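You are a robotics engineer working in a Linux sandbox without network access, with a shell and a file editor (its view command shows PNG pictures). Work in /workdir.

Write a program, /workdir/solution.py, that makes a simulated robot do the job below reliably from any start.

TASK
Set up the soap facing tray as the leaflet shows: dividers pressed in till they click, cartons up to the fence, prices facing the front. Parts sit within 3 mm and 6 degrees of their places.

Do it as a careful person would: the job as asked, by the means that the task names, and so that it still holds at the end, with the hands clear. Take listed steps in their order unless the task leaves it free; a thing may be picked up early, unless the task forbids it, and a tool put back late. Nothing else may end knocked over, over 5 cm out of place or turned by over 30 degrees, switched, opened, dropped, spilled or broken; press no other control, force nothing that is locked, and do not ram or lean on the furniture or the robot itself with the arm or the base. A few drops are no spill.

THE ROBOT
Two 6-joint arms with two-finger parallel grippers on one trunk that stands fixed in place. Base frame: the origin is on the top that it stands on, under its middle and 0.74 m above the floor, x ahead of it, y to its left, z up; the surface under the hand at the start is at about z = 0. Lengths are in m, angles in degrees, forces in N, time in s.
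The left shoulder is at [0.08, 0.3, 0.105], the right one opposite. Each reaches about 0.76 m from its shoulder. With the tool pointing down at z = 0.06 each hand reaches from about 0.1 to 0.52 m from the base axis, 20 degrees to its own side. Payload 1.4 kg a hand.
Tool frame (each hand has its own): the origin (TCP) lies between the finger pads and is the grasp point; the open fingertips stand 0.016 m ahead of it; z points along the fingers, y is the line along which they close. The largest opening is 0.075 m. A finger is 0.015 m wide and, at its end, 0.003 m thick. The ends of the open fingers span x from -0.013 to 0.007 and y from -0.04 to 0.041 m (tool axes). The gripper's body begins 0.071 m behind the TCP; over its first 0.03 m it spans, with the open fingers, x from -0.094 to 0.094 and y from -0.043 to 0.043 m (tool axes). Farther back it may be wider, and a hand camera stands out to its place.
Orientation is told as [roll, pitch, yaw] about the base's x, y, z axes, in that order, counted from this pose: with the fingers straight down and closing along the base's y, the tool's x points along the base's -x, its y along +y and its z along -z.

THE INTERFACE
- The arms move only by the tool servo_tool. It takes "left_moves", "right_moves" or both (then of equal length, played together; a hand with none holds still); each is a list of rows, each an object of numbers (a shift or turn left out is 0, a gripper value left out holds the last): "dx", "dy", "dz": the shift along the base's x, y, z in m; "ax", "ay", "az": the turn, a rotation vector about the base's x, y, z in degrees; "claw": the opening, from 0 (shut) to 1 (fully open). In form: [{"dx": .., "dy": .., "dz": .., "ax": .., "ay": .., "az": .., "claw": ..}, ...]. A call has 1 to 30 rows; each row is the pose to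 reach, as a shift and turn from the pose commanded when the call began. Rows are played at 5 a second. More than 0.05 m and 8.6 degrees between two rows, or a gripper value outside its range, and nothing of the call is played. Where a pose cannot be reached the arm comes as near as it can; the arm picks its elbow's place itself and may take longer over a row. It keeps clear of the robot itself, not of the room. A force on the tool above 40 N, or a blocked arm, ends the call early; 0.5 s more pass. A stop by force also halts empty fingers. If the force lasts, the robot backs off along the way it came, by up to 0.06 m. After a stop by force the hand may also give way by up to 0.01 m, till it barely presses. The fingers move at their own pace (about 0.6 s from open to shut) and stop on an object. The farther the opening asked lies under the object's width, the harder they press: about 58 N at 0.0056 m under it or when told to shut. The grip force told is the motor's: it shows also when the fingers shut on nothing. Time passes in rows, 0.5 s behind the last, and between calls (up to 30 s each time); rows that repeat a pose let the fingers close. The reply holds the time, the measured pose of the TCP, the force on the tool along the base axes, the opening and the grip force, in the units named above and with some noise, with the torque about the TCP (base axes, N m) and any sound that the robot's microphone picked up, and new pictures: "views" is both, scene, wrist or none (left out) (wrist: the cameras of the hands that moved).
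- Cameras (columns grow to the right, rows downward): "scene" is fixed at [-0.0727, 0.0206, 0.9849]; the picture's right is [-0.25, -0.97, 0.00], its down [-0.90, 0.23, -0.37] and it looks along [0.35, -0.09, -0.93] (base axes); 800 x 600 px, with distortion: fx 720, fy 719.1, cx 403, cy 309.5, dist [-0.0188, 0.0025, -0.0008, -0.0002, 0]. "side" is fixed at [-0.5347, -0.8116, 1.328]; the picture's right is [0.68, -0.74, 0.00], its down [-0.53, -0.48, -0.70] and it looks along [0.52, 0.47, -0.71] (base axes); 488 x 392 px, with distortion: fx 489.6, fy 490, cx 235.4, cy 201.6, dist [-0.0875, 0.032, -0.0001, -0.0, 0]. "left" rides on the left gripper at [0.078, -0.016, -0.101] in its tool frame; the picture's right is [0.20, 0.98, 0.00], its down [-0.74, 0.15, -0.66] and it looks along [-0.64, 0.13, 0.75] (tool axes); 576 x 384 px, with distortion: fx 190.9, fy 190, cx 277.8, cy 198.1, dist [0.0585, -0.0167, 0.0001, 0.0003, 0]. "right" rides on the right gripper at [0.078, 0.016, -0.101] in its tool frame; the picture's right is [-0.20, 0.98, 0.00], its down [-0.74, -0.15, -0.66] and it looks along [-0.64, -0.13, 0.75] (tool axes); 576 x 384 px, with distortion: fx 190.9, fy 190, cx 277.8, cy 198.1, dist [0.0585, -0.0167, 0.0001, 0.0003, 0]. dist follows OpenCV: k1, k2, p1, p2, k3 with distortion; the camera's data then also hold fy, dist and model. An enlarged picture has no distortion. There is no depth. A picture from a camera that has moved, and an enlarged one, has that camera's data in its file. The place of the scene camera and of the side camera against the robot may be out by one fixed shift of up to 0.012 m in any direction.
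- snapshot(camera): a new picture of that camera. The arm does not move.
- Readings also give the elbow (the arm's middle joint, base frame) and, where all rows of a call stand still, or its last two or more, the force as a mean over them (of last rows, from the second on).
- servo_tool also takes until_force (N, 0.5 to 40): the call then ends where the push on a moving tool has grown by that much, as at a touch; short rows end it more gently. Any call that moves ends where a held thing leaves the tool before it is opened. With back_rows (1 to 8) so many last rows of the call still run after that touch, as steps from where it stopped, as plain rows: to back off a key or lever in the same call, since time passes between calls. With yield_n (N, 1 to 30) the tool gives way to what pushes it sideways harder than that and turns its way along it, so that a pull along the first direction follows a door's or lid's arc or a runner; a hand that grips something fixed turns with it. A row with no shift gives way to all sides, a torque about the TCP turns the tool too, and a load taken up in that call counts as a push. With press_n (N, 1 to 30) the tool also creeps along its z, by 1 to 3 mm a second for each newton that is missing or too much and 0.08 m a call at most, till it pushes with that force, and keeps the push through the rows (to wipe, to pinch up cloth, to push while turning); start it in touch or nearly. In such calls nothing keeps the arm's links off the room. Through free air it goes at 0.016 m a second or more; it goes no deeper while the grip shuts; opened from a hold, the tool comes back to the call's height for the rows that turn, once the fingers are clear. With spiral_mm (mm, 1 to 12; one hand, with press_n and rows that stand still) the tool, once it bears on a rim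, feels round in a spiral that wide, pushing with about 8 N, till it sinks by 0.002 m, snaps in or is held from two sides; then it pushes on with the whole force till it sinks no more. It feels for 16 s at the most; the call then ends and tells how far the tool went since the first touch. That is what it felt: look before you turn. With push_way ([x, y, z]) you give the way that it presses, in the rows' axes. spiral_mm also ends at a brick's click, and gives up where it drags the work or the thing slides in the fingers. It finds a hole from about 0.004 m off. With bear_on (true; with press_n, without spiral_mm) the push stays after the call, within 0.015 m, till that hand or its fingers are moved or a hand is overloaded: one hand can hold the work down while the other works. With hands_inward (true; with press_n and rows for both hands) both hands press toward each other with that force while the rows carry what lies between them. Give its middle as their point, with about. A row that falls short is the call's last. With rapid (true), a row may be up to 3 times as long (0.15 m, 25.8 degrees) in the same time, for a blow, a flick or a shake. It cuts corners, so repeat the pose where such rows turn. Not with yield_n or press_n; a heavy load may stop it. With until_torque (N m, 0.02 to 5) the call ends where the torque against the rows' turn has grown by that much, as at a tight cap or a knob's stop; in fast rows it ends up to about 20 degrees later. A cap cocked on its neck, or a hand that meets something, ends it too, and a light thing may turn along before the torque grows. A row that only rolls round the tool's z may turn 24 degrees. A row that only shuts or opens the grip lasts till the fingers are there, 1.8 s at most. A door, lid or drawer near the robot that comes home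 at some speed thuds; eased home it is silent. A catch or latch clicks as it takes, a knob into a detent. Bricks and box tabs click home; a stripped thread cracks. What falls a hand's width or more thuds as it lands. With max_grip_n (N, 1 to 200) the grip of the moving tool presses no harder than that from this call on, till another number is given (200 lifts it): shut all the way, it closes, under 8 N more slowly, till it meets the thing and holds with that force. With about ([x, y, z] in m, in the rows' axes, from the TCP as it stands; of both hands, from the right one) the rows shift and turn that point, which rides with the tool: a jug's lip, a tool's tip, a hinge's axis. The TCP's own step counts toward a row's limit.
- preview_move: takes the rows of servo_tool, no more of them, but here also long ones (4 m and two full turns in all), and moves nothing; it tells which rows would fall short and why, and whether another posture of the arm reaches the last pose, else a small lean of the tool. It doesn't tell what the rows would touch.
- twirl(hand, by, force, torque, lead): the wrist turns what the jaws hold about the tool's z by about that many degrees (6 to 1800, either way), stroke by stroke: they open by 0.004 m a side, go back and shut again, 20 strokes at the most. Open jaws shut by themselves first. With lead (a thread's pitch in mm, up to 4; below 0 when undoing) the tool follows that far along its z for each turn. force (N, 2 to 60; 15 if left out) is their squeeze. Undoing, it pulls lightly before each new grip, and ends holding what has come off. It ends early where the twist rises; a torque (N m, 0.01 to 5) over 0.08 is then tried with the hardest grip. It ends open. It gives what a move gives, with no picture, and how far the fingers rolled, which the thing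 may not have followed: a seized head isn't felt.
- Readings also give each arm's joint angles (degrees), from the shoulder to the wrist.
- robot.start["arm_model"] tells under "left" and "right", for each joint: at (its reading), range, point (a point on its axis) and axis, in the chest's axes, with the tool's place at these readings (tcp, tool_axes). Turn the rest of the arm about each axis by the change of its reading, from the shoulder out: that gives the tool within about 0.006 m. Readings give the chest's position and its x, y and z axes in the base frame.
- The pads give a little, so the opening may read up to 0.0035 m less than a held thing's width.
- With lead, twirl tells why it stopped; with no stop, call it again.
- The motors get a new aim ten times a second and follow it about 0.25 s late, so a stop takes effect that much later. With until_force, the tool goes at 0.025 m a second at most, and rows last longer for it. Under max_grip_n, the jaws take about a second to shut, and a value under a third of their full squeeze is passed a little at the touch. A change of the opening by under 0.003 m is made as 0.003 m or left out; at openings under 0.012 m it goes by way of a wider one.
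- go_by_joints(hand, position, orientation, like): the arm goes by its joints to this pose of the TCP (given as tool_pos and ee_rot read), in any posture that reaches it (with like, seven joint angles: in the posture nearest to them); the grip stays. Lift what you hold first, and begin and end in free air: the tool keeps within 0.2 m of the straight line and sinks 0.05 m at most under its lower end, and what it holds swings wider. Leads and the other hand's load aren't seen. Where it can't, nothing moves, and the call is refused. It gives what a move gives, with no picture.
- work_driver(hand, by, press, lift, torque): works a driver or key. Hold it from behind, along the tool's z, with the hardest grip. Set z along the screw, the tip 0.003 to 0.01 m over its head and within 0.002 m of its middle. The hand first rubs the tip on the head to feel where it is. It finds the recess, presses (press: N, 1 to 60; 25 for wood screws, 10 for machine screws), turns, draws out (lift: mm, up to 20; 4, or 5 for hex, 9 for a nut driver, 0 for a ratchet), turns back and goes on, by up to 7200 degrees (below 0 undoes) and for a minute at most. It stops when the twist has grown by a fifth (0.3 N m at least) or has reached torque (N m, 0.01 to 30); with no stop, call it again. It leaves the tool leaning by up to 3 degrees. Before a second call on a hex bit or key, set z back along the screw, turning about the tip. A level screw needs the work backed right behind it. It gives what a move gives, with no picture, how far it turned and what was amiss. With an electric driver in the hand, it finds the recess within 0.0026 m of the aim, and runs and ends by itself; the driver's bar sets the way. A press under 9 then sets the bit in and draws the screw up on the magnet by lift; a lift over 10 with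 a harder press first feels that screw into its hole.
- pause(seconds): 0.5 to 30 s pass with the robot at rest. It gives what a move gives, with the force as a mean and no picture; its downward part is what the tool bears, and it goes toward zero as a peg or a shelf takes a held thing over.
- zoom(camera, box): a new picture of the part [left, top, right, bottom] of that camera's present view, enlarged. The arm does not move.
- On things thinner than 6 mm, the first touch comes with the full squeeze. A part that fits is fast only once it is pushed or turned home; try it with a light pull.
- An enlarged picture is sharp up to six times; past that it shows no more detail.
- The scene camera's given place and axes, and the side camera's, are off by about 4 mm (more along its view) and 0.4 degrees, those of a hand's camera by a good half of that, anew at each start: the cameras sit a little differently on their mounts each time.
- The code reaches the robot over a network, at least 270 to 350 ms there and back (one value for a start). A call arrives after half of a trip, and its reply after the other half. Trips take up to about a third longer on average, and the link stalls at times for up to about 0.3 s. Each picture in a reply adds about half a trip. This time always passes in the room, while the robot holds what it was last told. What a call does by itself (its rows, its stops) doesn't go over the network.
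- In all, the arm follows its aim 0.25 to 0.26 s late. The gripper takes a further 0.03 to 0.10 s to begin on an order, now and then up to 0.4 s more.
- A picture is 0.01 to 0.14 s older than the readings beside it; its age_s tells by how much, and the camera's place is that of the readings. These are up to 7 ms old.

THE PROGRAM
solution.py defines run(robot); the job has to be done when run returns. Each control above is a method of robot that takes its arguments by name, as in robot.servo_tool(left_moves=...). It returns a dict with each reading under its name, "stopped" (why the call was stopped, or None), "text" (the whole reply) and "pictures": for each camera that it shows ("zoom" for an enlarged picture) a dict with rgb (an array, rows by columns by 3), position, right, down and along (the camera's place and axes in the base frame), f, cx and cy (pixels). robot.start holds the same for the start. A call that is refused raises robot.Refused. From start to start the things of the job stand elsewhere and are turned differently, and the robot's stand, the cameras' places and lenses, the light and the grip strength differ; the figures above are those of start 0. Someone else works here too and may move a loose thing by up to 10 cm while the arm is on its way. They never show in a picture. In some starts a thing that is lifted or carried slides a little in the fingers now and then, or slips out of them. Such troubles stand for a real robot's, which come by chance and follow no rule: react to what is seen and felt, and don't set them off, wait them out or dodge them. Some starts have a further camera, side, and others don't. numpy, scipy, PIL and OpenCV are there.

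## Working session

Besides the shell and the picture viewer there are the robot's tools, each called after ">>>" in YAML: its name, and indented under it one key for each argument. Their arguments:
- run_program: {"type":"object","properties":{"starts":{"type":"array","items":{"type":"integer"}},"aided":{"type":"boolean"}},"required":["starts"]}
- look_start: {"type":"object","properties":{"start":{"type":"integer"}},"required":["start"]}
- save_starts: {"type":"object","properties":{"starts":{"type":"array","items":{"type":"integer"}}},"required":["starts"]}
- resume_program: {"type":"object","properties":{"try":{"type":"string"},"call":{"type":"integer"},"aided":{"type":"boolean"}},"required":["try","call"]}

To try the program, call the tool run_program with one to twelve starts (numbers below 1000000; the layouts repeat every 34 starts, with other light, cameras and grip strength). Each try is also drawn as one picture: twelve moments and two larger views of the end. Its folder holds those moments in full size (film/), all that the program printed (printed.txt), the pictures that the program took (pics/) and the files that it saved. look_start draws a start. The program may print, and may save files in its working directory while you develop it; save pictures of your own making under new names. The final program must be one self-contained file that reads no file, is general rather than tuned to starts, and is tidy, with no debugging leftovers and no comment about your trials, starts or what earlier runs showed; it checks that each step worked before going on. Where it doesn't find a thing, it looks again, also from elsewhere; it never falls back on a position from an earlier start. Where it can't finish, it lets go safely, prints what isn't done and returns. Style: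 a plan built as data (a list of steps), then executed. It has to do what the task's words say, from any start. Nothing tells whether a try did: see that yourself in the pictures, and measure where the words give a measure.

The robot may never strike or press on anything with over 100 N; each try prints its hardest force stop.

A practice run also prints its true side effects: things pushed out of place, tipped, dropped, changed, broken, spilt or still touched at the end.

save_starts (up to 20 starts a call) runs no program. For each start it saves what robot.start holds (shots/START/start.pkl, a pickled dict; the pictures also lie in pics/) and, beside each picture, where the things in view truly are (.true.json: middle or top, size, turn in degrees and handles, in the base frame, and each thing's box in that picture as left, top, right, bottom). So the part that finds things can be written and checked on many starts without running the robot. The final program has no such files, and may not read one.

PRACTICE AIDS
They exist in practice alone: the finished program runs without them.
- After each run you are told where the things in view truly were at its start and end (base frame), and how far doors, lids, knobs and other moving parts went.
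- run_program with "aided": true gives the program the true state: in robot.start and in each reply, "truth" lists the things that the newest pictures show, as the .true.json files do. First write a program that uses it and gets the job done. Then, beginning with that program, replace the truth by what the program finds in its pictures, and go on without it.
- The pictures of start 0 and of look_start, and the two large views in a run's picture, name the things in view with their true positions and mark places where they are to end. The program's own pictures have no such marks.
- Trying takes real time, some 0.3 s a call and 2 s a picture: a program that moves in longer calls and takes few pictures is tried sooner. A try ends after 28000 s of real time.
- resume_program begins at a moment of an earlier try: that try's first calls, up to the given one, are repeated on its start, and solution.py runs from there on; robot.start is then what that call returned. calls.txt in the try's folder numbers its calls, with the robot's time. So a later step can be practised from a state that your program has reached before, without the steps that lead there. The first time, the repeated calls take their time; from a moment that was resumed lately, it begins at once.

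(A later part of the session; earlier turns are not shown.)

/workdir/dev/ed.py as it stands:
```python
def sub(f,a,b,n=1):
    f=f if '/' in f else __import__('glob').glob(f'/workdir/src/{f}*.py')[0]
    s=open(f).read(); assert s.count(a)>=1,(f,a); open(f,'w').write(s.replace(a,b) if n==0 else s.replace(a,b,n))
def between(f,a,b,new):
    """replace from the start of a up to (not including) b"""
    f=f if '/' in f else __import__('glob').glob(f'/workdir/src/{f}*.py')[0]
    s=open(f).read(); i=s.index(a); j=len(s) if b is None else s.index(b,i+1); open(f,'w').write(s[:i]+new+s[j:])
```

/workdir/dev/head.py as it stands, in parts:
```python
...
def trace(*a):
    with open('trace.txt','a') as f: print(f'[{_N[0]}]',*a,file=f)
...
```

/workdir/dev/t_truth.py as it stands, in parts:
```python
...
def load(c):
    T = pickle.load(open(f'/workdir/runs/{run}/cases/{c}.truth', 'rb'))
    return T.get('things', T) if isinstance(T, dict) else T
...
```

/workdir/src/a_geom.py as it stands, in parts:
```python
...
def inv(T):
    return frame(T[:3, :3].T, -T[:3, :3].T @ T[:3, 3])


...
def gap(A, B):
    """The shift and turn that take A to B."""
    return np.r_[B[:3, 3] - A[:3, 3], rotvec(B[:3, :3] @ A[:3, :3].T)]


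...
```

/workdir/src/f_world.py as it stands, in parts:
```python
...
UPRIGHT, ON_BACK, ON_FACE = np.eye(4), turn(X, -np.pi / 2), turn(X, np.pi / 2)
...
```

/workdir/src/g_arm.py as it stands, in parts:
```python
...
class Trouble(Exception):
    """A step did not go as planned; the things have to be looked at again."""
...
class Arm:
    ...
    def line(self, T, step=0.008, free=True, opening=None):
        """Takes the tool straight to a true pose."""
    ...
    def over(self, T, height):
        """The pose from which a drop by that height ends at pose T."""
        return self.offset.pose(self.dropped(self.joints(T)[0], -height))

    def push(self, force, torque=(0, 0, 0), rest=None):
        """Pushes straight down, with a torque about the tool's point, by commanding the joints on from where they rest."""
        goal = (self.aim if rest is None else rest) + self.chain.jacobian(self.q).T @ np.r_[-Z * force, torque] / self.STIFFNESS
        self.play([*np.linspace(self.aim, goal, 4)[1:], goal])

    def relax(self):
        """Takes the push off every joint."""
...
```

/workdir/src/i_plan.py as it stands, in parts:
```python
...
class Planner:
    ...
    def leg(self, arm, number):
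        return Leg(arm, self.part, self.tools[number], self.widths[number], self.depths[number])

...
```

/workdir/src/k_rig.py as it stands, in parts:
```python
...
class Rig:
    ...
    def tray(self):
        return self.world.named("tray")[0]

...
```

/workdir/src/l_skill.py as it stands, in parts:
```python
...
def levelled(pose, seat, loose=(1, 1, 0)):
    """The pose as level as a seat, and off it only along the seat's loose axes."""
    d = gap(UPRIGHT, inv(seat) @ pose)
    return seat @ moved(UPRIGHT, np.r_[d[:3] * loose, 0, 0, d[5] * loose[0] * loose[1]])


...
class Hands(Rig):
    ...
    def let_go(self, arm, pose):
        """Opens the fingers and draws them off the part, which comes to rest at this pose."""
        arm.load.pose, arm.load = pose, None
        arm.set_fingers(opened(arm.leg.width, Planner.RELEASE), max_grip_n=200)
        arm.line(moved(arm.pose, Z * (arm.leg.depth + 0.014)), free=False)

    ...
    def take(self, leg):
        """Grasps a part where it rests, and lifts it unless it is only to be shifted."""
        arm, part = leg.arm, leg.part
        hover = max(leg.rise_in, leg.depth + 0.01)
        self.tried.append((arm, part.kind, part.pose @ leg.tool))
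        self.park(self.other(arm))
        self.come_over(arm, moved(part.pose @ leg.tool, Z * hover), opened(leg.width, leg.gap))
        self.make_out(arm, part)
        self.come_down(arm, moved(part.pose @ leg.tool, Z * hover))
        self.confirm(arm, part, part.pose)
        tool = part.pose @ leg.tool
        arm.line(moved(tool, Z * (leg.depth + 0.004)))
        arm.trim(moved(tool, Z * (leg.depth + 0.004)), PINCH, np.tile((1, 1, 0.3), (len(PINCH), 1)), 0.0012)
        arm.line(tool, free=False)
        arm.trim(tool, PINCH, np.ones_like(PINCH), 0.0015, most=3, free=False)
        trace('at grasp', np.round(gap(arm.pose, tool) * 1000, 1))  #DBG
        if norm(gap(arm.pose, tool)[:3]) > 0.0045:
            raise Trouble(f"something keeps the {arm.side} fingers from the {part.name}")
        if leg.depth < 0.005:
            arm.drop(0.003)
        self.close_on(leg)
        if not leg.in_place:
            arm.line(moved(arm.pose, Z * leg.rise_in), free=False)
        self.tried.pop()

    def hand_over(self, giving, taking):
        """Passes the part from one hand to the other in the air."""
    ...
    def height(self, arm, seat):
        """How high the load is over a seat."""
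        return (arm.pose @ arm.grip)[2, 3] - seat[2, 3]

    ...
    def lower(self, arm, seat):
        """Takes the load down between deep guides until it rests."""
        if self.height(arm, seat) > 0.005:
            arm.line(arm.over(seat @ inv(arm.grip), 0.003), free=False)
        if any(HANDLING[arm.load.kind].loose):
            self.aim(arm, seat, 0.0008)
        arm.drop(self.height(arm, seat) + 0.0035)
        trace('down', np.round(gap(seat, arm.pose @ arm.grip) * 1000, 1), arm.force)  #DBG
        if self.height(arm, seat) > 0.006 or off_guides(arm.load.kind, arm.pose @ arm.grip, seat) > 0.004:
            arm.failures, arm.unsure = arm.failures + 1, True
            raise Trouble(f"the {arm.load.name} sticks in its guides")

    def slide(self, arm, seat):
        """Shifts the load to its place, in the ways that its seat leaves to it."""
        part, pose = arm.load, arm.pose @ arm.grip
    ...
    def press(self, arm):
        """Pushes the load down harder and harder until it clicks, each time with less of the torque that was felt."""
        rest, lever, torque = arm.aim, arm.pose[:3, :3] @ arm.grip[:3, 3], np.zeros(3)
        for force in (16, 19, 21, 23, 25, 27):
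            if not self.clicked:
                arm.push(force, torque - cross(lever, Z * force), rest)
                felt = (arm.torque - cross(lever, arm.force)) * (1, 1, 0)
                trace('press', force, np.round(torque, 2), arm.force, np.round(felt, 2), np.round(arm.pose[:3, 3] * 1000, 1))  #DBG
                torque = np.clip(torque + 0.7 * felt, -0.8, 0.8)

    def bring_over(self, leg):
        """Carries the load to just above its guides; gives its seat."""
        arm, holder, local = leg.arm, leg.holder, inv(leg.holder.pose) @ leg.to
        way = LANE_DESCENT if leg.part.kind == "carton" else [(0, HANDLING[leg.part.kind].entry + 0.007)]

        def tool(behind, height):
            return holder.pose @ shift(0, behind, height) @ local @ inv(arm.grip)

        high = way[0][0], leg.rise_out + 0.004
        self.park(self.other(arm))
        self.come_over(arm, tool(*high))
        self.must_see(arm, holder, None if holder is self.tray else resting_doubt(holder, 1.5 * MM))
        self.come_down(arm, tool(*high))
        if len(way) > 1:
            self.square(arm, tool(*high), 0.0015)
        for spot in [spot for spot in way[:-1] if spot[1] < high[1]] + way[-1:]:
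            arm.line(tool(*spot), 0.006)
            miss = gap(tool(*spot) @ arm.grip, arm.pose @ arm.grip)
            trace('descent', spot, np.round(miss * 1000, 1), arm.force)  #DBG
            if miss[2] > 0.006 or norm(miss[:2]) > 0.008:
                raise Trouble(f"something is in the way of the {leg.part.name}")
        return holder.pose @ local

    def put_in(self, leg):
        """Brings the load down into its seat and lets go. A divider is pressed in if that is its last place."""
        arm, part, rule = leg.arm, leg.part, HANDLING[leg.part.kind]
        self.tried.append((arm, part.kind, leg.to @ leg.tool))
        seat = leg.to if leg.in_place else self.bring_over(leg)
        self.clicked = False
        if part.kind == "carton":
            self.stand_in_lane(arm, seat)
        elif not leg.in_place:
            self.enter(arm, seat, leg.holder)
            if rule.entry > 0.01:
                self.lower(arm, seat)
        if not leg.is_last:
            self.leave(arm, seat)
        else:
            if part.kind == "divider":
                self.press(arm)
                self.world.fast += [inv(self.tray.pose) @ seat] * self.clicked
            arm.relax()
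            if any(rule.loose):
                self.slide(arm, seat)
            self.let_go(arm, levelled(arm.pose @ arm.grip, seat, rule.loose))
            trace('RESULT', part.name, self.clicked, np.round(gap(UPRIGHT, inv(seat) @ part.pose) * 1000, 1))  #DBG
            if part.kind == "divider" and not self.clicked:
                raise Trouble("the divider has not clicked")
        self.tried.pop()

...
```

```bash
cd /workdir && cat src/k_rig.py; cat build.sh; cat dev/ed.py; cat dev/head.py
```

```text
# ---------------------------------------------------------------- seeing and getting about

class Rig:
    """The two arms and the cameras, with what they know of the table."""

    GRIP_DOUBT = np.array([1.1 * MM, 0.4 * MM, 0.9 * MM, 0.4 * DEG, 0.9 * DEG, 0.4 * DEG])
    SLIP_DOUBT = np.array([4 * MM, 0.3 * MM, 4 * MM, 0.3 * DEG, 6 * DEG, 0.3 * DEG])

    def __init__(self, robot):
        self.robot, self.world, self.clutter, self.clicked = robot, World(), Clutter(), False
        self.visits = Counter()
        self.arms = [Arm(self.call, robot.start, side) for side in ("left", "right")]
        self.scene = Camera(self.call, "scene", robot.start["pictures"]["scene"], lambda view: self.eye.pose)
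        self.eye = Thing("eye", self.scene.whole.given, FIXTURES[0].shape)

    def call(self, name, **arguments):
        try:
            reply = getattr(self.robot, name)(**arguments)
        except self.robot.Refused as refusal:
            raise Trouble(f"{name} was refused: {refusal}") from refusal
        logcall(name, arguments, reply)  #DBG
        self.clicked |= any(sound in reply["text"].partition("heard:")[2] for sound in ("snap", "click"))
        for arm in self.arms:
            arm.read(reply)
        return reply

    @property
    def tray(self):
        return self.world.named("tray")[0]

    def other(self, arm):
        return self.arms[arm is self.arms[0]]

    def bodies(self):
        """The robot's own parts as things. Loads are brought to where their hands are."""
        for arm in self.arms:
            if arm.load:
                arm.load.pose = arm.pose @ arm.grip
        return [thing for arm in self.arms for thing in arm.body()]

    # -- moving

    def mover(self, arm, opening=None):
        self.bodies()
        things = [t for t in self.world.things if t is not arm.load] + self.other(arm).body()
        return Mover(arm, things, max(arm.opening, opening or 0), arm.load, arm.grip)

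    def swing(self, arm, q, opening=None):
        if np.abs(q - arm.q).max() > 1.5 * DEG or opening is not None:
            arm.follow(np.linspace(arm.q, q, 12), opening=opening)

    def rise(self, arm):
        """Takes the hand up to where it can travel; out of a tight place, by stages."""
        for _ in range(4):
            mover = self.mover(arm)
            q = mover.raised(arm.q, spare=3.5 * MM)
            if q is not None:
                break
            self.swing(arm, mover.way_out(arm.q))
        else:
            raise Trouble(f"the {arm.side} hand finds no way up")
        self.swing(arm, q)
        if not arm.in_step:
            arm.jump(q)

    def back_off(self, arm):
        """Takes a hand straight out of a tight place: upwards or, if it is empty, along its fingers."""
        mover, options = self.mover(arm), []
        for way in [Z] + [-arm.pose[:3, 2]] * (arm.load is None):
            poses = np.array([moved(arm.pose, way * d) for d in np.arange(0, 0.091, 0.01)])
            q, margin = arm.joints(poses)
            room = mover.room(q[:1 + np.cumprod(margin[1:] > -DEG).sum()])
            last = min([*np.flatnonzero(room > 0.008), len(room) - 1])
            options.append((room[:last + 1].min() + min(room[last], 0.008) + 0.001 * way[2], last, poses[last]))
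        _, last, pose = max(options, key=lambda option: option[0])
        if last:
            arm.line(pose, free=False)

    def travel(self, arm, q, opening=None):
        """Goes up and across to a high posture."""
        self.rise(arm)
        for posture in self.mover(arm, opening).way(arm.q, q):
            self.swing(arm, posture, opening)

    def come_over(self, arm, T, opening=None):
        """Travels to high above a pose."""
        q, margin = arm.joints(T)
        q = self.mover(arm, opening).raised(q, spare=3.5 * MM) if margin > 0 else None
        if q is None:
            raise Trouble(f"the {arm.side} hand cannot come over its goal")
        self.travel(arm, q, opening)

    def come_down(self, arm, T):
        q, margin = arm.joints(T)
        if margin < -DEG or not self.mover(arm).is_clear(arm.q, q, spare=4 * MM):
            raise Trouble(f"the {arm.side} hand has no free way down")
        self.swing(arm, q)

    def rest_posture(self, arm):
        """Out of the scene camera's way; but a load stays over the table."""
        foot, swing = arm.chain.points[0] * (1, 1, 0), (30 if arm.load else 105) * DEG * arm.sign
        return arm.chain.solve(shift(*foot) @ turn(Z, swing) @ frame(rot(-30 * DEG * Y) @ TOOL_DOWN, (0.25, 0, 0.25)))

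    def park(self, arm):
        if not arm.parked:
            self.travel(arm, self.rest_posture(arm))
            arm.parked = True

    # -- the hand cameras

    def look(self, arm, target=None, doubt=None, zoom=2.2, enough=0.4):
        """Learns from a hand picture where the hand and its load are; and the target, if its place has a doubt.

        Tells whether the picture shows enough of the edges of the load and the target."""
        save_case(self, arm, target, doubt, zoom)  #DBG
        cover, grip = arm.offset.expect(arm.q), arm.grip
        self.bodies()
        held, targets = [arm.load] * bool(arm.load), [target] * bool(target)
        spots = corners_of(held + targets)
        near = np.linalg.norm(spots - arm.pose[:3, 3], axis=1)
        spots = spots[near < near.min() + 0.11]
        view = arm.camera.close_up(np.vstack([spots + d for d in (-0.008, 0.008)]), zoom, anew=True)
        arm.grip = arm.first_grip
        hand = self.bodies()[2 * self.arms.index(arm)]
        things = self.world.things + [hand] + self.other(arm).body()
        marks = [t for t in self.world.things if t not in (*held, target, self.other(arm).load) and t.name != "leaflet"
                 and view.inside(view.project(t.corners)[0]).mean() > (0.1 if t.name == "tray" else 0.3)]
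        marks = sorted(marks, key=lambda t: (t.name != "tray", norm(t.place - hand.place)))[:4]
        freedoms = [flat_freedom([t], t.doubt, t.doubt / norm(t.shape.hi[:2]), 0.3 * MM) for t in marks if t.name != "tray"]
        freedoms += [Freedom(targets, shift(*target.place), doubt)] if doubt is not None else []
        freedoms += [Freedom(held, hand.pose, self.SLIP_DOUBT if arm.unsure else self.GRIP_DOUBT)] if held else []
        freedoms += [Freedom([view, hand] + held, shift(*hand.place), cover)]
        fit = Fit([view], things, marks + targets + held, freedoms, tries=10, hops=25 * (np.trace(cover[:3, :3]) > 0.01 ** 2))
        shares = [self.check_rest(t, view, [other for other in things if other is not t], fit.share(t)) for t in targets]
        shares += [self.check_grip(t, view, things, hand, grip, fit.share(t)) for t in held]
        loglook(self, arm, view, things, fit, min(shares) > enough)  #DBG
        if min(shares) <= enough:
            fit.undo()
            arm.grip = grip
            return False
        for t in marks:
            t.pose = fit.before.get(t, t.pose)
        if doubt is not None:
            target.doubt = min(target.doubt, 0.8 * MM)
        arm.offset.learn(hand.pose, fit.doubt(freedoms[-1]))
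        if held:
            arm.grip = inv(hand.pose) @ arm.load.pose
        return True

    def check_rest(self, part, view, around, share):
        """Lets a part that lies on the table lean on something if that fits clearly better. Gives the share of its edges that show."""
        if part.astray:
            return best_fit(view, around, part, ASTRAY_DOUBT)
        if share < 0.8 and part.kind in HOLDS and part.corners[:, 2].min() < 3 * MM:
            leans = [Thing(part.name, moved(part.pose, np.r_[3 * MM * Z, rot(Z * way * DEG) @ X * 15 * DEG])) for way in range(0, 360, 60)]
            shares = []
            for lean in leans:
                for _ in range(2):
                    fit = Fit([view], around + [lean], [lean], [Freedom([lean], shift(*lean.place), ASTRAY_DOUBT)], 6)
                shares.append(fit.share(lean))
            best = leans[np.argmax(shares)].pose
            trace('   leans?', round(share, 2), np.round(shares, 2), np.round(gap(part.pose, best) * (1e3, 1e3, 1e3, 57, 57, 57), 1))  #DBG
            if max(shares) > max(share + 0.15, 0.7) and norm(gap(part.pose, best)[3:5]) > 6 * DEG:
                part.pose, part.astray = best, True
                return max(shares)
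        return share

    def check_grip(self, load, view, things, hand, grip, share):
        """Lets a load lie otherwise between the pads if that fits clearly better. Gives the share of its edges that show."""
        fitted, pinch = load.pose, hand.pose @ shift(*PADS.mean(0))
        swung = [pinch @ turn(Y, angle * DEG) @ inv(pinch) @ fitted for angle in (-15, 15, -30, 30) if share <= 0.5]
        options = []
        for k, pose in enumerate([hand.pose @ grip] + swung):
            load.pose = pose
            for _ in range(1 + bool(k)):
                fit = Fit([view], things, [load], [Freedom([load], hand.pose, self.SLIP_DOUBT)], tries=12)
            held = clearances(apply(hand.pose, PADS), [load], 0.01).min() < 2.5 * MM
            options.append((fit.share(load) * held - 0.04 * bool(k), k, load.pose))
        best, _, pose = max(options)
        trace('   slip?', round(share, 2), np.round([o[0] for o in options], 2), np.round(gap(UPRIGHT, inv(fitted) @ pose) * (1e3, 1e3, 1e3, 57, 57, 57), 1))  #DBG
        slid = best > max(share + 0.15, 0.55)
        trace('SLID') if slid else 0  #DBG
        load.pose = pose if slid else fitted
        return best if slid else share

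    def must_see(self, arm, target=None, doubt=None):
        """Looks, and once more with a wider view and wider doubts if it has to. A hand that keeps failing may have lost its bearings."""
        seen = self.look(arm, target, doubt) or self.look(arm, target, None if doubt is None else 10 * doubt, zoom=1.4)
        arm.blanks = 0 if seen else arm.blanks + 1
        if arm.blanks >= 2:
            arm.offset.cover = np.diag(Offset.SPREAD ** 2)
        if not seen:
            self.world.suspects.add(target)
            names = " and the ".join(t.name for t in (arm.load, target) if t)
            raise Trouble(f"the {arm.side} camera does not show the {names} as expected")

    def fit_mount(self, arm, views):
        """Finds how the camera sits on the hand, from the outline of the open fingers."""
        fingers = Thing("fingers", shift(0, 0, 1), Shape([s for side in SIDES for s in finger_solids(side, arm.opening, 0)]))
        for view in views:
            view.pose = fingers.pose @ arm.given_mount
        fit = Fit(views, [fingers], [fingers], [Freedom(views, views[0].pose, [2 * MM] * 3 + [0.25 * DEG] * 3)], tries=10)
        trace('mount', arm.side, round(fit.share(fingers), 2), np.round(gap(arm.given_mount, inv(fingers.pose) @ views[0].pose) * 1000, 1))  #DBG
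        if fit.share(fingers) > 0.3:
            arm.mount = inv(fingers.pose) @ views[0].pose

    # -- the scene camera

    def level(self):
        """Finds the scene camera's height and tilt from the sizes that known things have in its pictures."""
        views = [view for _, _, view in self.scene.kept]
        things = [t for t in self.world.things if t.name != "leaflet"]
        freedoms = [flat_freedom([t], 0.004, 0.01) for t in things]
        tilt = Freedom(views + [self.eye], shift(*self.tray.place), (0, 0, 0.012, 0.5 * DEG, 0.5 * DEG, 0))
        for _ in range(2):
            Fit(views, self.world.things + self.bodies(), things, freedoms + [tilt], pitch=8, reach=5)
            trace('level', np.round(tilt.change * 1000, 1))  #DBG
            freedoms = [flat_freedom([t], 0.004, 0.01) for t in things]
            tilt = Freedom(views + [self.eye], shift(*self.tray.place), (0, 0, 0.006, 0.3 * DEG, 0.3 * DEG, 0))

    def survey(self):
        """With the arms out of the way: checks the things' places, and searches for those that have none."""
        view, bodies = self.scene.shot(), self.bodies()
        self.world.review(self.scene, view, bodies, [arm.load for arm in self.arms])
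        if not self.world.is_complete():
            survey = self.world.search(self.scene, view, bodies)
            self.world.note_backdrop(survey)
            self.clutter = Clutter(survey)

    def sight_along(self, arm):
        """Finds where along its length the fence is held. The hand's camera looks along it and cannot tell that."""
        fence, around = arm.load, [t for t in self.world.things if t is not arm.load] + self.bodies()
        view = self.scene.close_up(corners_of([fence, self.tray]), anew=True)
        across = Freedom([fence], fence.pose, (0, MM, 0.5 * MM, 0, 0.3 * DEG, 0.5 * DEG))
        fit = Fit([view], around + [fence], [fence, self.tray], [across, Freedom([view], shift(*self.tray.place), (MM, MM, 0, 0, 0, 0.2 * DEG))], 10)
        thought = fence.pose
        if align_ends(view, around, fence):
            arm.grip, arm.first_grip = (grip @ inv(thought) @ fence.pose for grip in (arm.grip, arm.first_grip))
        trace('along', round(fit.share(fence), 2), round(fit.share(self.tray), 2), np.round((inv(thought) @ fence.pose)[:3, 3] * 1000, 1))  #DBG
        fit.undo()

    def lookout(self, arm, place, lean, roll):
        """The posture with the hand high over a place, or as near to it as it can come."""
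        out = (place - arm.chain.points[0]) * (1, 1, 0)
        place = place - unit(out) * max(0, norm(out) - 0.4)
        return arm.joints(shift(*place) @ turn(Z, heading(out)) @ turn(Y, -lean * DEG) @ turn(Z, roll * DEG) @ frame(TOOL_DOWN))[0]

    def search_below(self, arm):
        known = list(self.world.things)
        self.world.search(arm.camera, arm.camera.shot().from_above(), self.bodies())
        for thing in set(self.world.things) - set(known):
            thing.doubt = 5 * MM

    def look_for(self, name, count=1):
        """Goes from lookout to lookout until so many things of this name have been found; to each twice at the most.

        It begins near the thing's last place. The scene camera looks first: it now sees what the parked arm hid."""
        last = next((t.place for t in self.world.forgotten[::-1] if t.name == name), np.array([0.15, 0, 0]))
        while len(self.world.named(name)) < count:
            posts = [(arm, self.lookout(arm, np.array([x, y * arm.sign, 0.2]), 18, roll * arm.sign)) for (x, y, roll), arm in product(LOOKOUTS, self.arms)]
            k = int(np.argmin([self.visits[name, k] + 0.5 * norm(apply(arm.offset.pose(q) @ arm.mount, 0.3 * Z) - last) for k, (arm, q) in enumerate(posts)]))
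            if self.visits[name, k] >= 2:
                raise Trouble(f"the {name} is nowhere in sight")
            self.visits[name, k] += 1
            arm, q = posts[k]
            self.park(self.other(arm))
            self.travel(arm, q, None if arm.load else Arm.FULL)
            self.world.search(self.scene, self.scene.shot(), self.bodies())
            if len(self.world.named(name)) < count:
                self.search_below(arm)

    def begin(self):
        """Clears the view, finds the things, and lets each hand camera find its bearings on the tray."""
        for arm in self.arms:
            arm.jump(arm.chain.solve(moved(arm.pose, (-0.04, 0, 0.09, 0, -25 * DEG, 0))))
            self.fit_mount(arm, [arm.camera.close_up(apply(arm.pose, FINGERTIPS), anew=True)])
            self.swing(arm, self.rest_posture(arm))
            arm.parked = True
        self.survey()
        self.look_for("tray")
        self.level()
        for arm in self.arms:
            self.park(self.other(arm))
            for ahead, aside, height, lean, roll in BEARINGS:
                self.travel(arm, self.lookout(arm, self.tray.place + (ahead, aside * arm.sign, height), lean, roll), Arm.FULL)
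                self.look(arm, self.tray, zoom=1.3, enough=0.7)


# Where a hand goes to search the table (x, y, roll), and to see the tray (its offsets from the tray, lean, roll).
LOOKOUTS = [(0.35, 0.4, 0), (0.33, 0.15, 0), (0.33, 0.3, 90), (0.33, 0.3, -90), (0.22, 0.1, -100), (0.24, 0.42, 100)]
BEARINGS = [(-0.06, 0.03, 0.2, 25, 0), (-0.05, 0.07, 0.16, 20, 40), (-0.03, 0, 0.15, 25, -35)]
PADS = np.array([[x, 0, z] for x, z in ((-5, 15), (5, 15), (0, 8), (-10, 0), (5, 0))]) * MM
FINGERTIPS = np.array([[x, y, z] for x, z in ((6, 18), (-50, -32), (8, -32)) for y in (-52, 52)]) * MM
#!/bin/bash
cd /workdir; cat src/*.py dev/head.py $@ > solution.py; python -m py_compile solution.py
def sub(f,a,b,n=1):
    f=f if '/' in f else __import__('glob').glob(f'/workdir/src/{f}*.py')[0]
    s=open(f).read(); assert s.count(a)>=1,(f,a); open(f,'w').write(s.replace(a,b) if n==0 else s.replace(a,b,n))
def between(f,a,b,new):
    """replace from the start of a up to (not including) b"""
    f=f if '/' in f else __import__('glob').glob(f'/workdir/src/{f}*.py')[0]
    s=open(f).read(); i=s.index(a); j=len(s) if b is None else s.index(b,i+1); open(f,'w').write(s[:i]+new+s[j:])
import pickle as _pk, time as _tm, os as _os
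SCORES=[]; _N=[0,0]; _TRUTH=[[]]; _T0=_tm.time()
np.set_printoptions(linewidth=200,suppress=True)
def trace(*a):
    with open('trace.txt','a') as f: print(f'[{_N[0]}]',*a,file=f)
def logcall(name,args,reply):
    _N[0]+=1
    if reply.get('truth'):
        _TRUTH[0]=reply['truth']; _os.makedirs('cases',exist_ok=True); _pk.dump(reply['truth'],open(f'cases/{_N[0]}.truth','wb'))
    with open('texts.txt','a') as f: print(_N[0],name,{k:(v if not k.endswith('moves') else len(v)) for k,v in args.items()},reply['text'].replace('\n',' | '),file=f)
    if 'heard' in reply['text']: trace('HEARD',reply['text'].partition('heard:')[2].split('\n')[0])
    if reply['stopped']: trace('STOPPED',reply['stopped'])
def _overlay(view,things,chosen,im=None,col=(0,255,0)):
    im=view.rgb[...,::-1].copy() if im is None else im
    for u in Edges(view,things,chosen,pitch=3).uv: im[int(round(u[1])),int(round(u[0]))]=col
    return im
def _truth_error(rig,part):
    T=_TRUTH[0]
    if isinstance(T,dict): T=T.get('things',T)
    try:
        tr=[t for t in T if 'base' in t['name']]
        c=[t for t in T if t['name'].split()[-1]==part.kind]
        if not tr or not c: return ''
        P=shift(*tr[0]['centre'][:2],0)@turn(Z,tr[0]['yaw']*DEG)
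        mine=apply(inv(rig.tray.pose),part.place)
        yaw=turn(Z,heading(rig.tray.pose[:3,0])); P=shift(*tr[0]['centre'][:2],0)@yaw
        t=min(c,key=lambda t:norm(apply(inv(P),t['centre'])-mine))
        true=apply(inv(P),t['centre'])
        return f" true {np.round(true*1000,1)} tilt {t['tilt']} est-true {np.round((mine-true)*1000,1)}" if norm(mine-true)<0.03 else ''
    except Exception as e: return repr(e)
def loglook(rig,arm,view,things,fit,seen):
    _os.makedirs('looks',exist_ok=True); cv2.imwrite(f'looks/{_N[0]:04d}.jpg',_overlay(view,things,fit.chosen),[cv2.IMWRITE_JPEG_QUALITY,92,cv2.IMWRITE_JPEG_SAMPLING_FACTOR,cv2.IMWRITE_JPEG_SAMPLING_FACTOR_444])
    k=(1e3,)*3+(57.3,)*3; main=fit.chosen[-1]
    trace('look',arm.side[0],'OK' if seen else 'FAILED',' '.join(f'{t.kind[:3]}:{fit.share(t):.2f}/{fit.count.get(t,0)}' for t in fit.chosen),'hand',np.round(fit.freedoms[-1].change*k,1),*(['grip' if arm.load else 'part',np.round(fit.freedoms[-2].change*k,1)] if len(fit.freedoms)>1 else []),_truth_error(rig,main))
_OFF=[0]
_ARMKEYS='q aim mount ahead behind opening parked in_step shut unsure grip first_grip force torque'.split()
def _state(J):
    T=J.world.things; ix=lambda t: T.index(t) if t in T else None
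    return dict(things=[(t.name,t.pose,t.doubt,t.astray) for t in T],eye=J.eye.pose,table=J.scene.table,steps=J.steps,fast=J.world.fast,groups=J.world.groups,tried=[(J.arms.index(a),k,p) for a,k,p in J.tried],
        arms=[dict({k:getattr(a,k) for k in _ARMKEYS},load=ix(a.load),leg=a.leg and (a.leg.tool,a.leg.width,a.leg.depth),offset=(a.offset.state,a.offset.cover,a.offset.last)) for a in J.arms])
def save_state(J):
    _os.makedirs('states',exist_ok=True)
    if not _os.path.exists('states/start.pkl'): _pk.dump(dict(J.robot.start),open('states/start.pkl','wb'))
    _pk.dump(dict(_state(J),clutter=(J.clutter.height.astype(np.float32),J.clutter.away),backdrop=J.world.backdrop and {k:v.astype(np.float16) for k,v in J.world.backdrop.items()}),open(f'states/{_N[0]}.pkl','wb'))
def save_case(J,arm,target,doubt,zoom):
    if _OFF[0]: return
    _os.makedirs('cases',exist_ok=True)
    _pk.dump(dict(_state(J),arm=J.arms.index(arm),target=target and J.world.things.index(target),doubt=doubt,zoom=zoom),open(f'cases/{_N[0]+1}.pkl','wb'))
class _Shim:
    def __init__(self,robot,start): self.__dict__.update(robot=robot,start=start)
    def __getattr__(self,k): return getattr(self.robot,k)
def load_state(robot,run,call,kind='states'):
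    d=f'/workdir/runs/{run}/states'; S=_pk.load(open(f'{d}/../{kind}/{call}.pkl','rb')); J=Job(_Shim(robot,_pk.load(open(f'{d}/start.pkl','rb'))))
    T=J.world.things=[Thing(*t[:2]) for t in S['things']]; J.eye.pose=S['eye']; J.scene.table=S.get('table',J.scene.table); J.clutter.height,J.clutter.away=S.get('clutter',(J.clutter.height,J.clutter.away)); J.S=S; J.world.backdrop={k:v.astype(np.float32) for k,v in (S.get('backdrop') or {}).items()}; J.steps=S['steps']; J.world.fast=S['fast']; J.world.groups=S['groups']; J.tried=[(J.arms[a],k,p) for a,k,p in S['tried']]
    for t,s in zip(T,S['things']): t.doubt=s[2]; t.astray=len(s)>3 and s[3]
    for a,D in zip(J.arms,S['arms']):
        for k in _ARMKEYS: setattr(a,k,D.get(k,False))
        a.load=None if D['load'] is None else T[D['load']]; a.offset.state,a.offset.cover,a.offset.last=D['offset']; a.leg=D['leg'] and Leg(a,a.load,*D['leg'])
    _N[0]=call
    return J
def seat_error(world,part):
    class R: tray=world.named('tray')[0] if world.named('tray') else None
    return _truth_error(R,part) if R.tray and part is not R.tray else ''
```

```bash
cd /workdir && export OMP_NUM_THREADS=1 && python - <<'EOF'
import sys; sys.path.insert(0,'dev')
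from ed import *
sub('l_','''        if self.height(arm, seat) > 0.005:
            arm.line(arm.over(seat @ inv(arm.grip), 0.003), free=False)
''','''        arm.line(arm.over(seat @ inv(arm.grip), 0.003), free=False)
''')
sub('l_','''        trace('down', np.round(gap(seat, arm.pose @ arm.grip) * 1000, 1), arm.force)  #DBG
        if self.height(arm, seat) > 0.006 or off_guides''','''        trace('down', np.round(gap(seat, arm.pose @ arm.grip) * 1000, 1), arm.force)  #DBG
        highest = 0.0035 if arm.load.kind == "fence" else 0.006
        if arm.load.kind == "fence" and self.height(arm, seat) > 0.0025:
            arm.push(8)
            arm.relax()
            trace('fence pushed', np.round(gap(seat, arm.pose @ arm.grip) * 1000, 1), arm.force)  #DBG
        if self.height(arm, seat) > highest or off_guides''')
between('l_','    def bring_over','    def bring_over'[:0]+'        """Carries the load to just','''    def click_in(self, arm, seat):
        """Presses a divider in and lets go of it. Its click may be heard late."""
        try:
            self.press(arm)
            arm.relax()
            self.let_go(arm, seat)
        finally:
            self.world.fast += [inv(self.tray.pose) @ seat] * self.clicked
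        if not self.clicked:
            raise Trouble("the divider has not clicked")

    def bring_over(self, leg):
''')
between('l_','''        else:
            if part.kind == "divider":
                self.press(arm)''','''        self.tried.pop()

    def put_down''','''        elif part.kind == "divider":
            self.click_in(arm, seat)
        else:
            arm.relax()
            if any(rule.loose):
                self.slide(arm, seat)
            self.let_go(arm, levelled(arm.pose @ arm.grip, seat, rule.loose))
        trace('RESULT', part.name, self.clicked, np.round(gap(UPRIGHT, inv(seat) @ part.pose) * 1000, 1)) if leg.is_last else 0  #DBG
''')
sub('l_','for force in (16, 19, 21, 23, 25, 27):','for force in (16, 19, 21, 23, 25, 27, 29):')
EOF
sed -n '/def lower/,/def put_down/p' src/l_skill.py; ./build.sh; python dev/lint.py | head -20; grep -h "'down'\|down \[" runs/030_*/trace.txt | head -5
```

```text
    def lower(self, arm, seat):
        """Takes the load down between deep guides until it rests."""
        arm.line(arm.over(seat @ inv(arm.grip), 0.003), free=False)
        if any(HANDLING[arm.load.kind].loose):
            self.aim(arm, seat, 0.0008)
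        arm.drop(self.height(arm, seat) + 0.0035)
        trace('down', np.round(gap(seat, arm.pose @ arm.grip) * 1000, 1), arm.force)  #DBG
        highest = 0.0035 if arm.load.kind == "fence" else 0.006
        if arm.load.kind == "fence" and self.height(arm, seat) > 0.0025:
            arm.push(8)
            arm.relax()
            trace('fence pushed', np.round(gap(seat, arm.pose @ arm.grip) * 1000, 1), arm.force)  #DBG
        if self.height(arm, seat) > highest or off_guides(arm.load.kind, arm.pose @ arm.grip, seat) > 0.004:
            arm.failures, arm.unsure = arm.failures + 1, True
            raise Trouble(f"the {arm.load.name} sticks in its guides")

    def slide(self, arm, seat):
        """Shifts the load to its place, in the ways that its seat leaves to it."""
        part, pose = arm.load, arm.pose @ arm.grip
        goal = moved(pose, np.r_[gap(levelled(pose, seat, HANDLING[part.kind].loose), seat)[:3], gap(pose, seat)[3:] * (part.kind == "carton")])
        corners = box_corners(part.shape)
        corners = corners[corners @ seat[2, :3] < 0]
        if strays(Thing(part.name, pose), seat) > 0.9 * MM:
            arm.trim(goal @ inv(arm.grip), apply(arm.grip, corners), np.tile((1, 1, 0.45), (4, 1)), 0.0008, 5, free=False)
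        trace('slid', np.round(gap(UPRIGHT, inv(seat) @ pose) * 1000, 1), np.round(gap(UPRIGHT, inv(seat) @ arm.pose @ arm.grip) * 1000, 1))  #DBG

    def press(self, arm):
        """Pushes the load down harder and harder until it clicks, each time with less of the torque that was felt."""
        rest, lever, torque = arm.aim, arm.pose[:3, :3] @ arm.grip[:3, 3], np.zeros(3)
        for force in (16, 19, 21, 23, 25, 27, 29):
            if not self.clicked:
                arm.push(force, torque - cross(lever, Z * force), rest)
                felt = (arm.torque - cross(lever, arm.force)) * (1, 1, 0)
                trace('press', force, np.round(torque, 2), arm.force, np.round(felt, 2), np.round(arm.pose[:3, 3] * 1000, 1))  #DBG
                torque = np.clip(torque + 0.7 * felt, -0.8, 0.8)

    def click_in(self, arm, seat):
        """Presses a divider in and lets go of it. Its click may be heard late."""
        try:
            self.press(arm)
            arm.relax()
            self.let_go(arm, seat)
        finally:
            self.world.fast += [inv(self.tray.pose) @ seat] * self.clicked
        if not self.clicked:
            raise Trouble("the divider has not clicked")

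    def bring_over(self, leg):
        """Carries the load to just above its guides; gives its seat."""
        arm, holder, local = leg.arm, leg.holder, inv(leg.holder.pose) @ leg.to
        way = LANE_DESCENT if leg.part.kind == "carton" else [(0, HANDLING[leg.part.kind].entry + 0.007)]

        def tool(behind, height):
            return holder.pose @ shift(0, behind, height) @ local @ inv(arm.grip)

        high = way[0][0], leg.rise_out + 0.004
        self.park(self.other(arm))
        self.come_over(arm, tool(*high))
        self.must_see(arm, holder, None if holder is self.tray else resting_doubt(holder, 1.5 * MM))
        self.come_down(arm, tool(*high))
        if len(way) > 1:
            self.square(arm, tool(*high), 0.0015)
        for spot in [spot for spot in way[:-1] if spot[1] < high[1]] + way[-1:]:
            arm.line(tool(*spot), 0.006)
            miss = gap(tool(*spot) @ arm.grip, arm.pose @ arm.grip)
            trace('descent', spot, np.round(miss * 1000, 1), arm.force)  #DBG
            if miss[2] > 0.006 or norm(miss[:2]) > 0.008:
                raise Trouble(f"something is in the way of the {leg.part.name}")
        return holder.pose @ local

    def put_in(self, leg):
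        """Brings the load down into its seat and lets go. A divider is pressed in if that is its last place."""
        arm, part, rule = leg.arm, leg.part, HANDLING[leg.part.kind]
        self.tried.append((arm, part.kind, leg.to @ leg.tool))
        seat = leg.to if leg.in_place else self.bring_over(leg)
        self.clicked = False
        if part.kind == "carton":
            self.stand_in_lane(arm, seat)
        elif not leg.in_place:
            self.enter(arm, seat, leg.holder)
            if rule.entry > 0.01:
                self.lower(arm, seat)
        if not leg.is_last:
            self.leave(arm, seat)
        elif part.kind == "divider":
            self.click_in(arm, seat)
        else:
            arm.relax()
            if any(rule.loose):
                self.slide(arm, seat)
            self.let_go(arm, levelled(arm.pose @ arm.grip, seat, rule.loose))
        trace('RESULT', part.name, self.clicked, np.round(gap(UPRIGHT, inv(seat) @ part.pose) * 1000, 1)) if leg.is_last else 0  #DBG
        self.tried.pop()

    def put_down(self, leg):
unused parameter y0 in .box
unused parameter y1 in .box
unused parameter z0 in .box
unused parameter z1 in .box
unused parameter axis in .prism
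unused parameter lo in .prism
unused parameter hi in .prism
unused parameter z1 in .rounded
unused parameter r in .rounded
unused local arc in .rounded
unused parameter middle in .cheek
unused parameter side in .cheek
unused local s in .ticket_shape
unused parameter proud in .leaflet_shape.patch
unused parameter side in .finger_solids
unused parameter opening in .finger_solids
unused local rings in .finger_solids
unused local z in .finger_solids
unused local inner in .finger_solids
unused local thin in .finger_solids
[56] down [-1.6 -0.4 -0.2 -6.2  2.5 -0.4] [-1.1 -0.4  1.7]
[87] down [-0.  -0.   1.1 -4.7  5.9 -1.1] [-3.8 -2.2  1.4]
[121] down [-0.9 -0.5  0.5 16.8 21.4  0.4] [ 1.2 -2.1  4.4]
[157] down [-1.3  0.1 -0.2  2.4  5.6 -3.3] [-6.1  4.6  0.5]
[186] down [-3.1  0.4  8.8  3.2 13.  -0.7] [-2.9  3.3  4.3]
```

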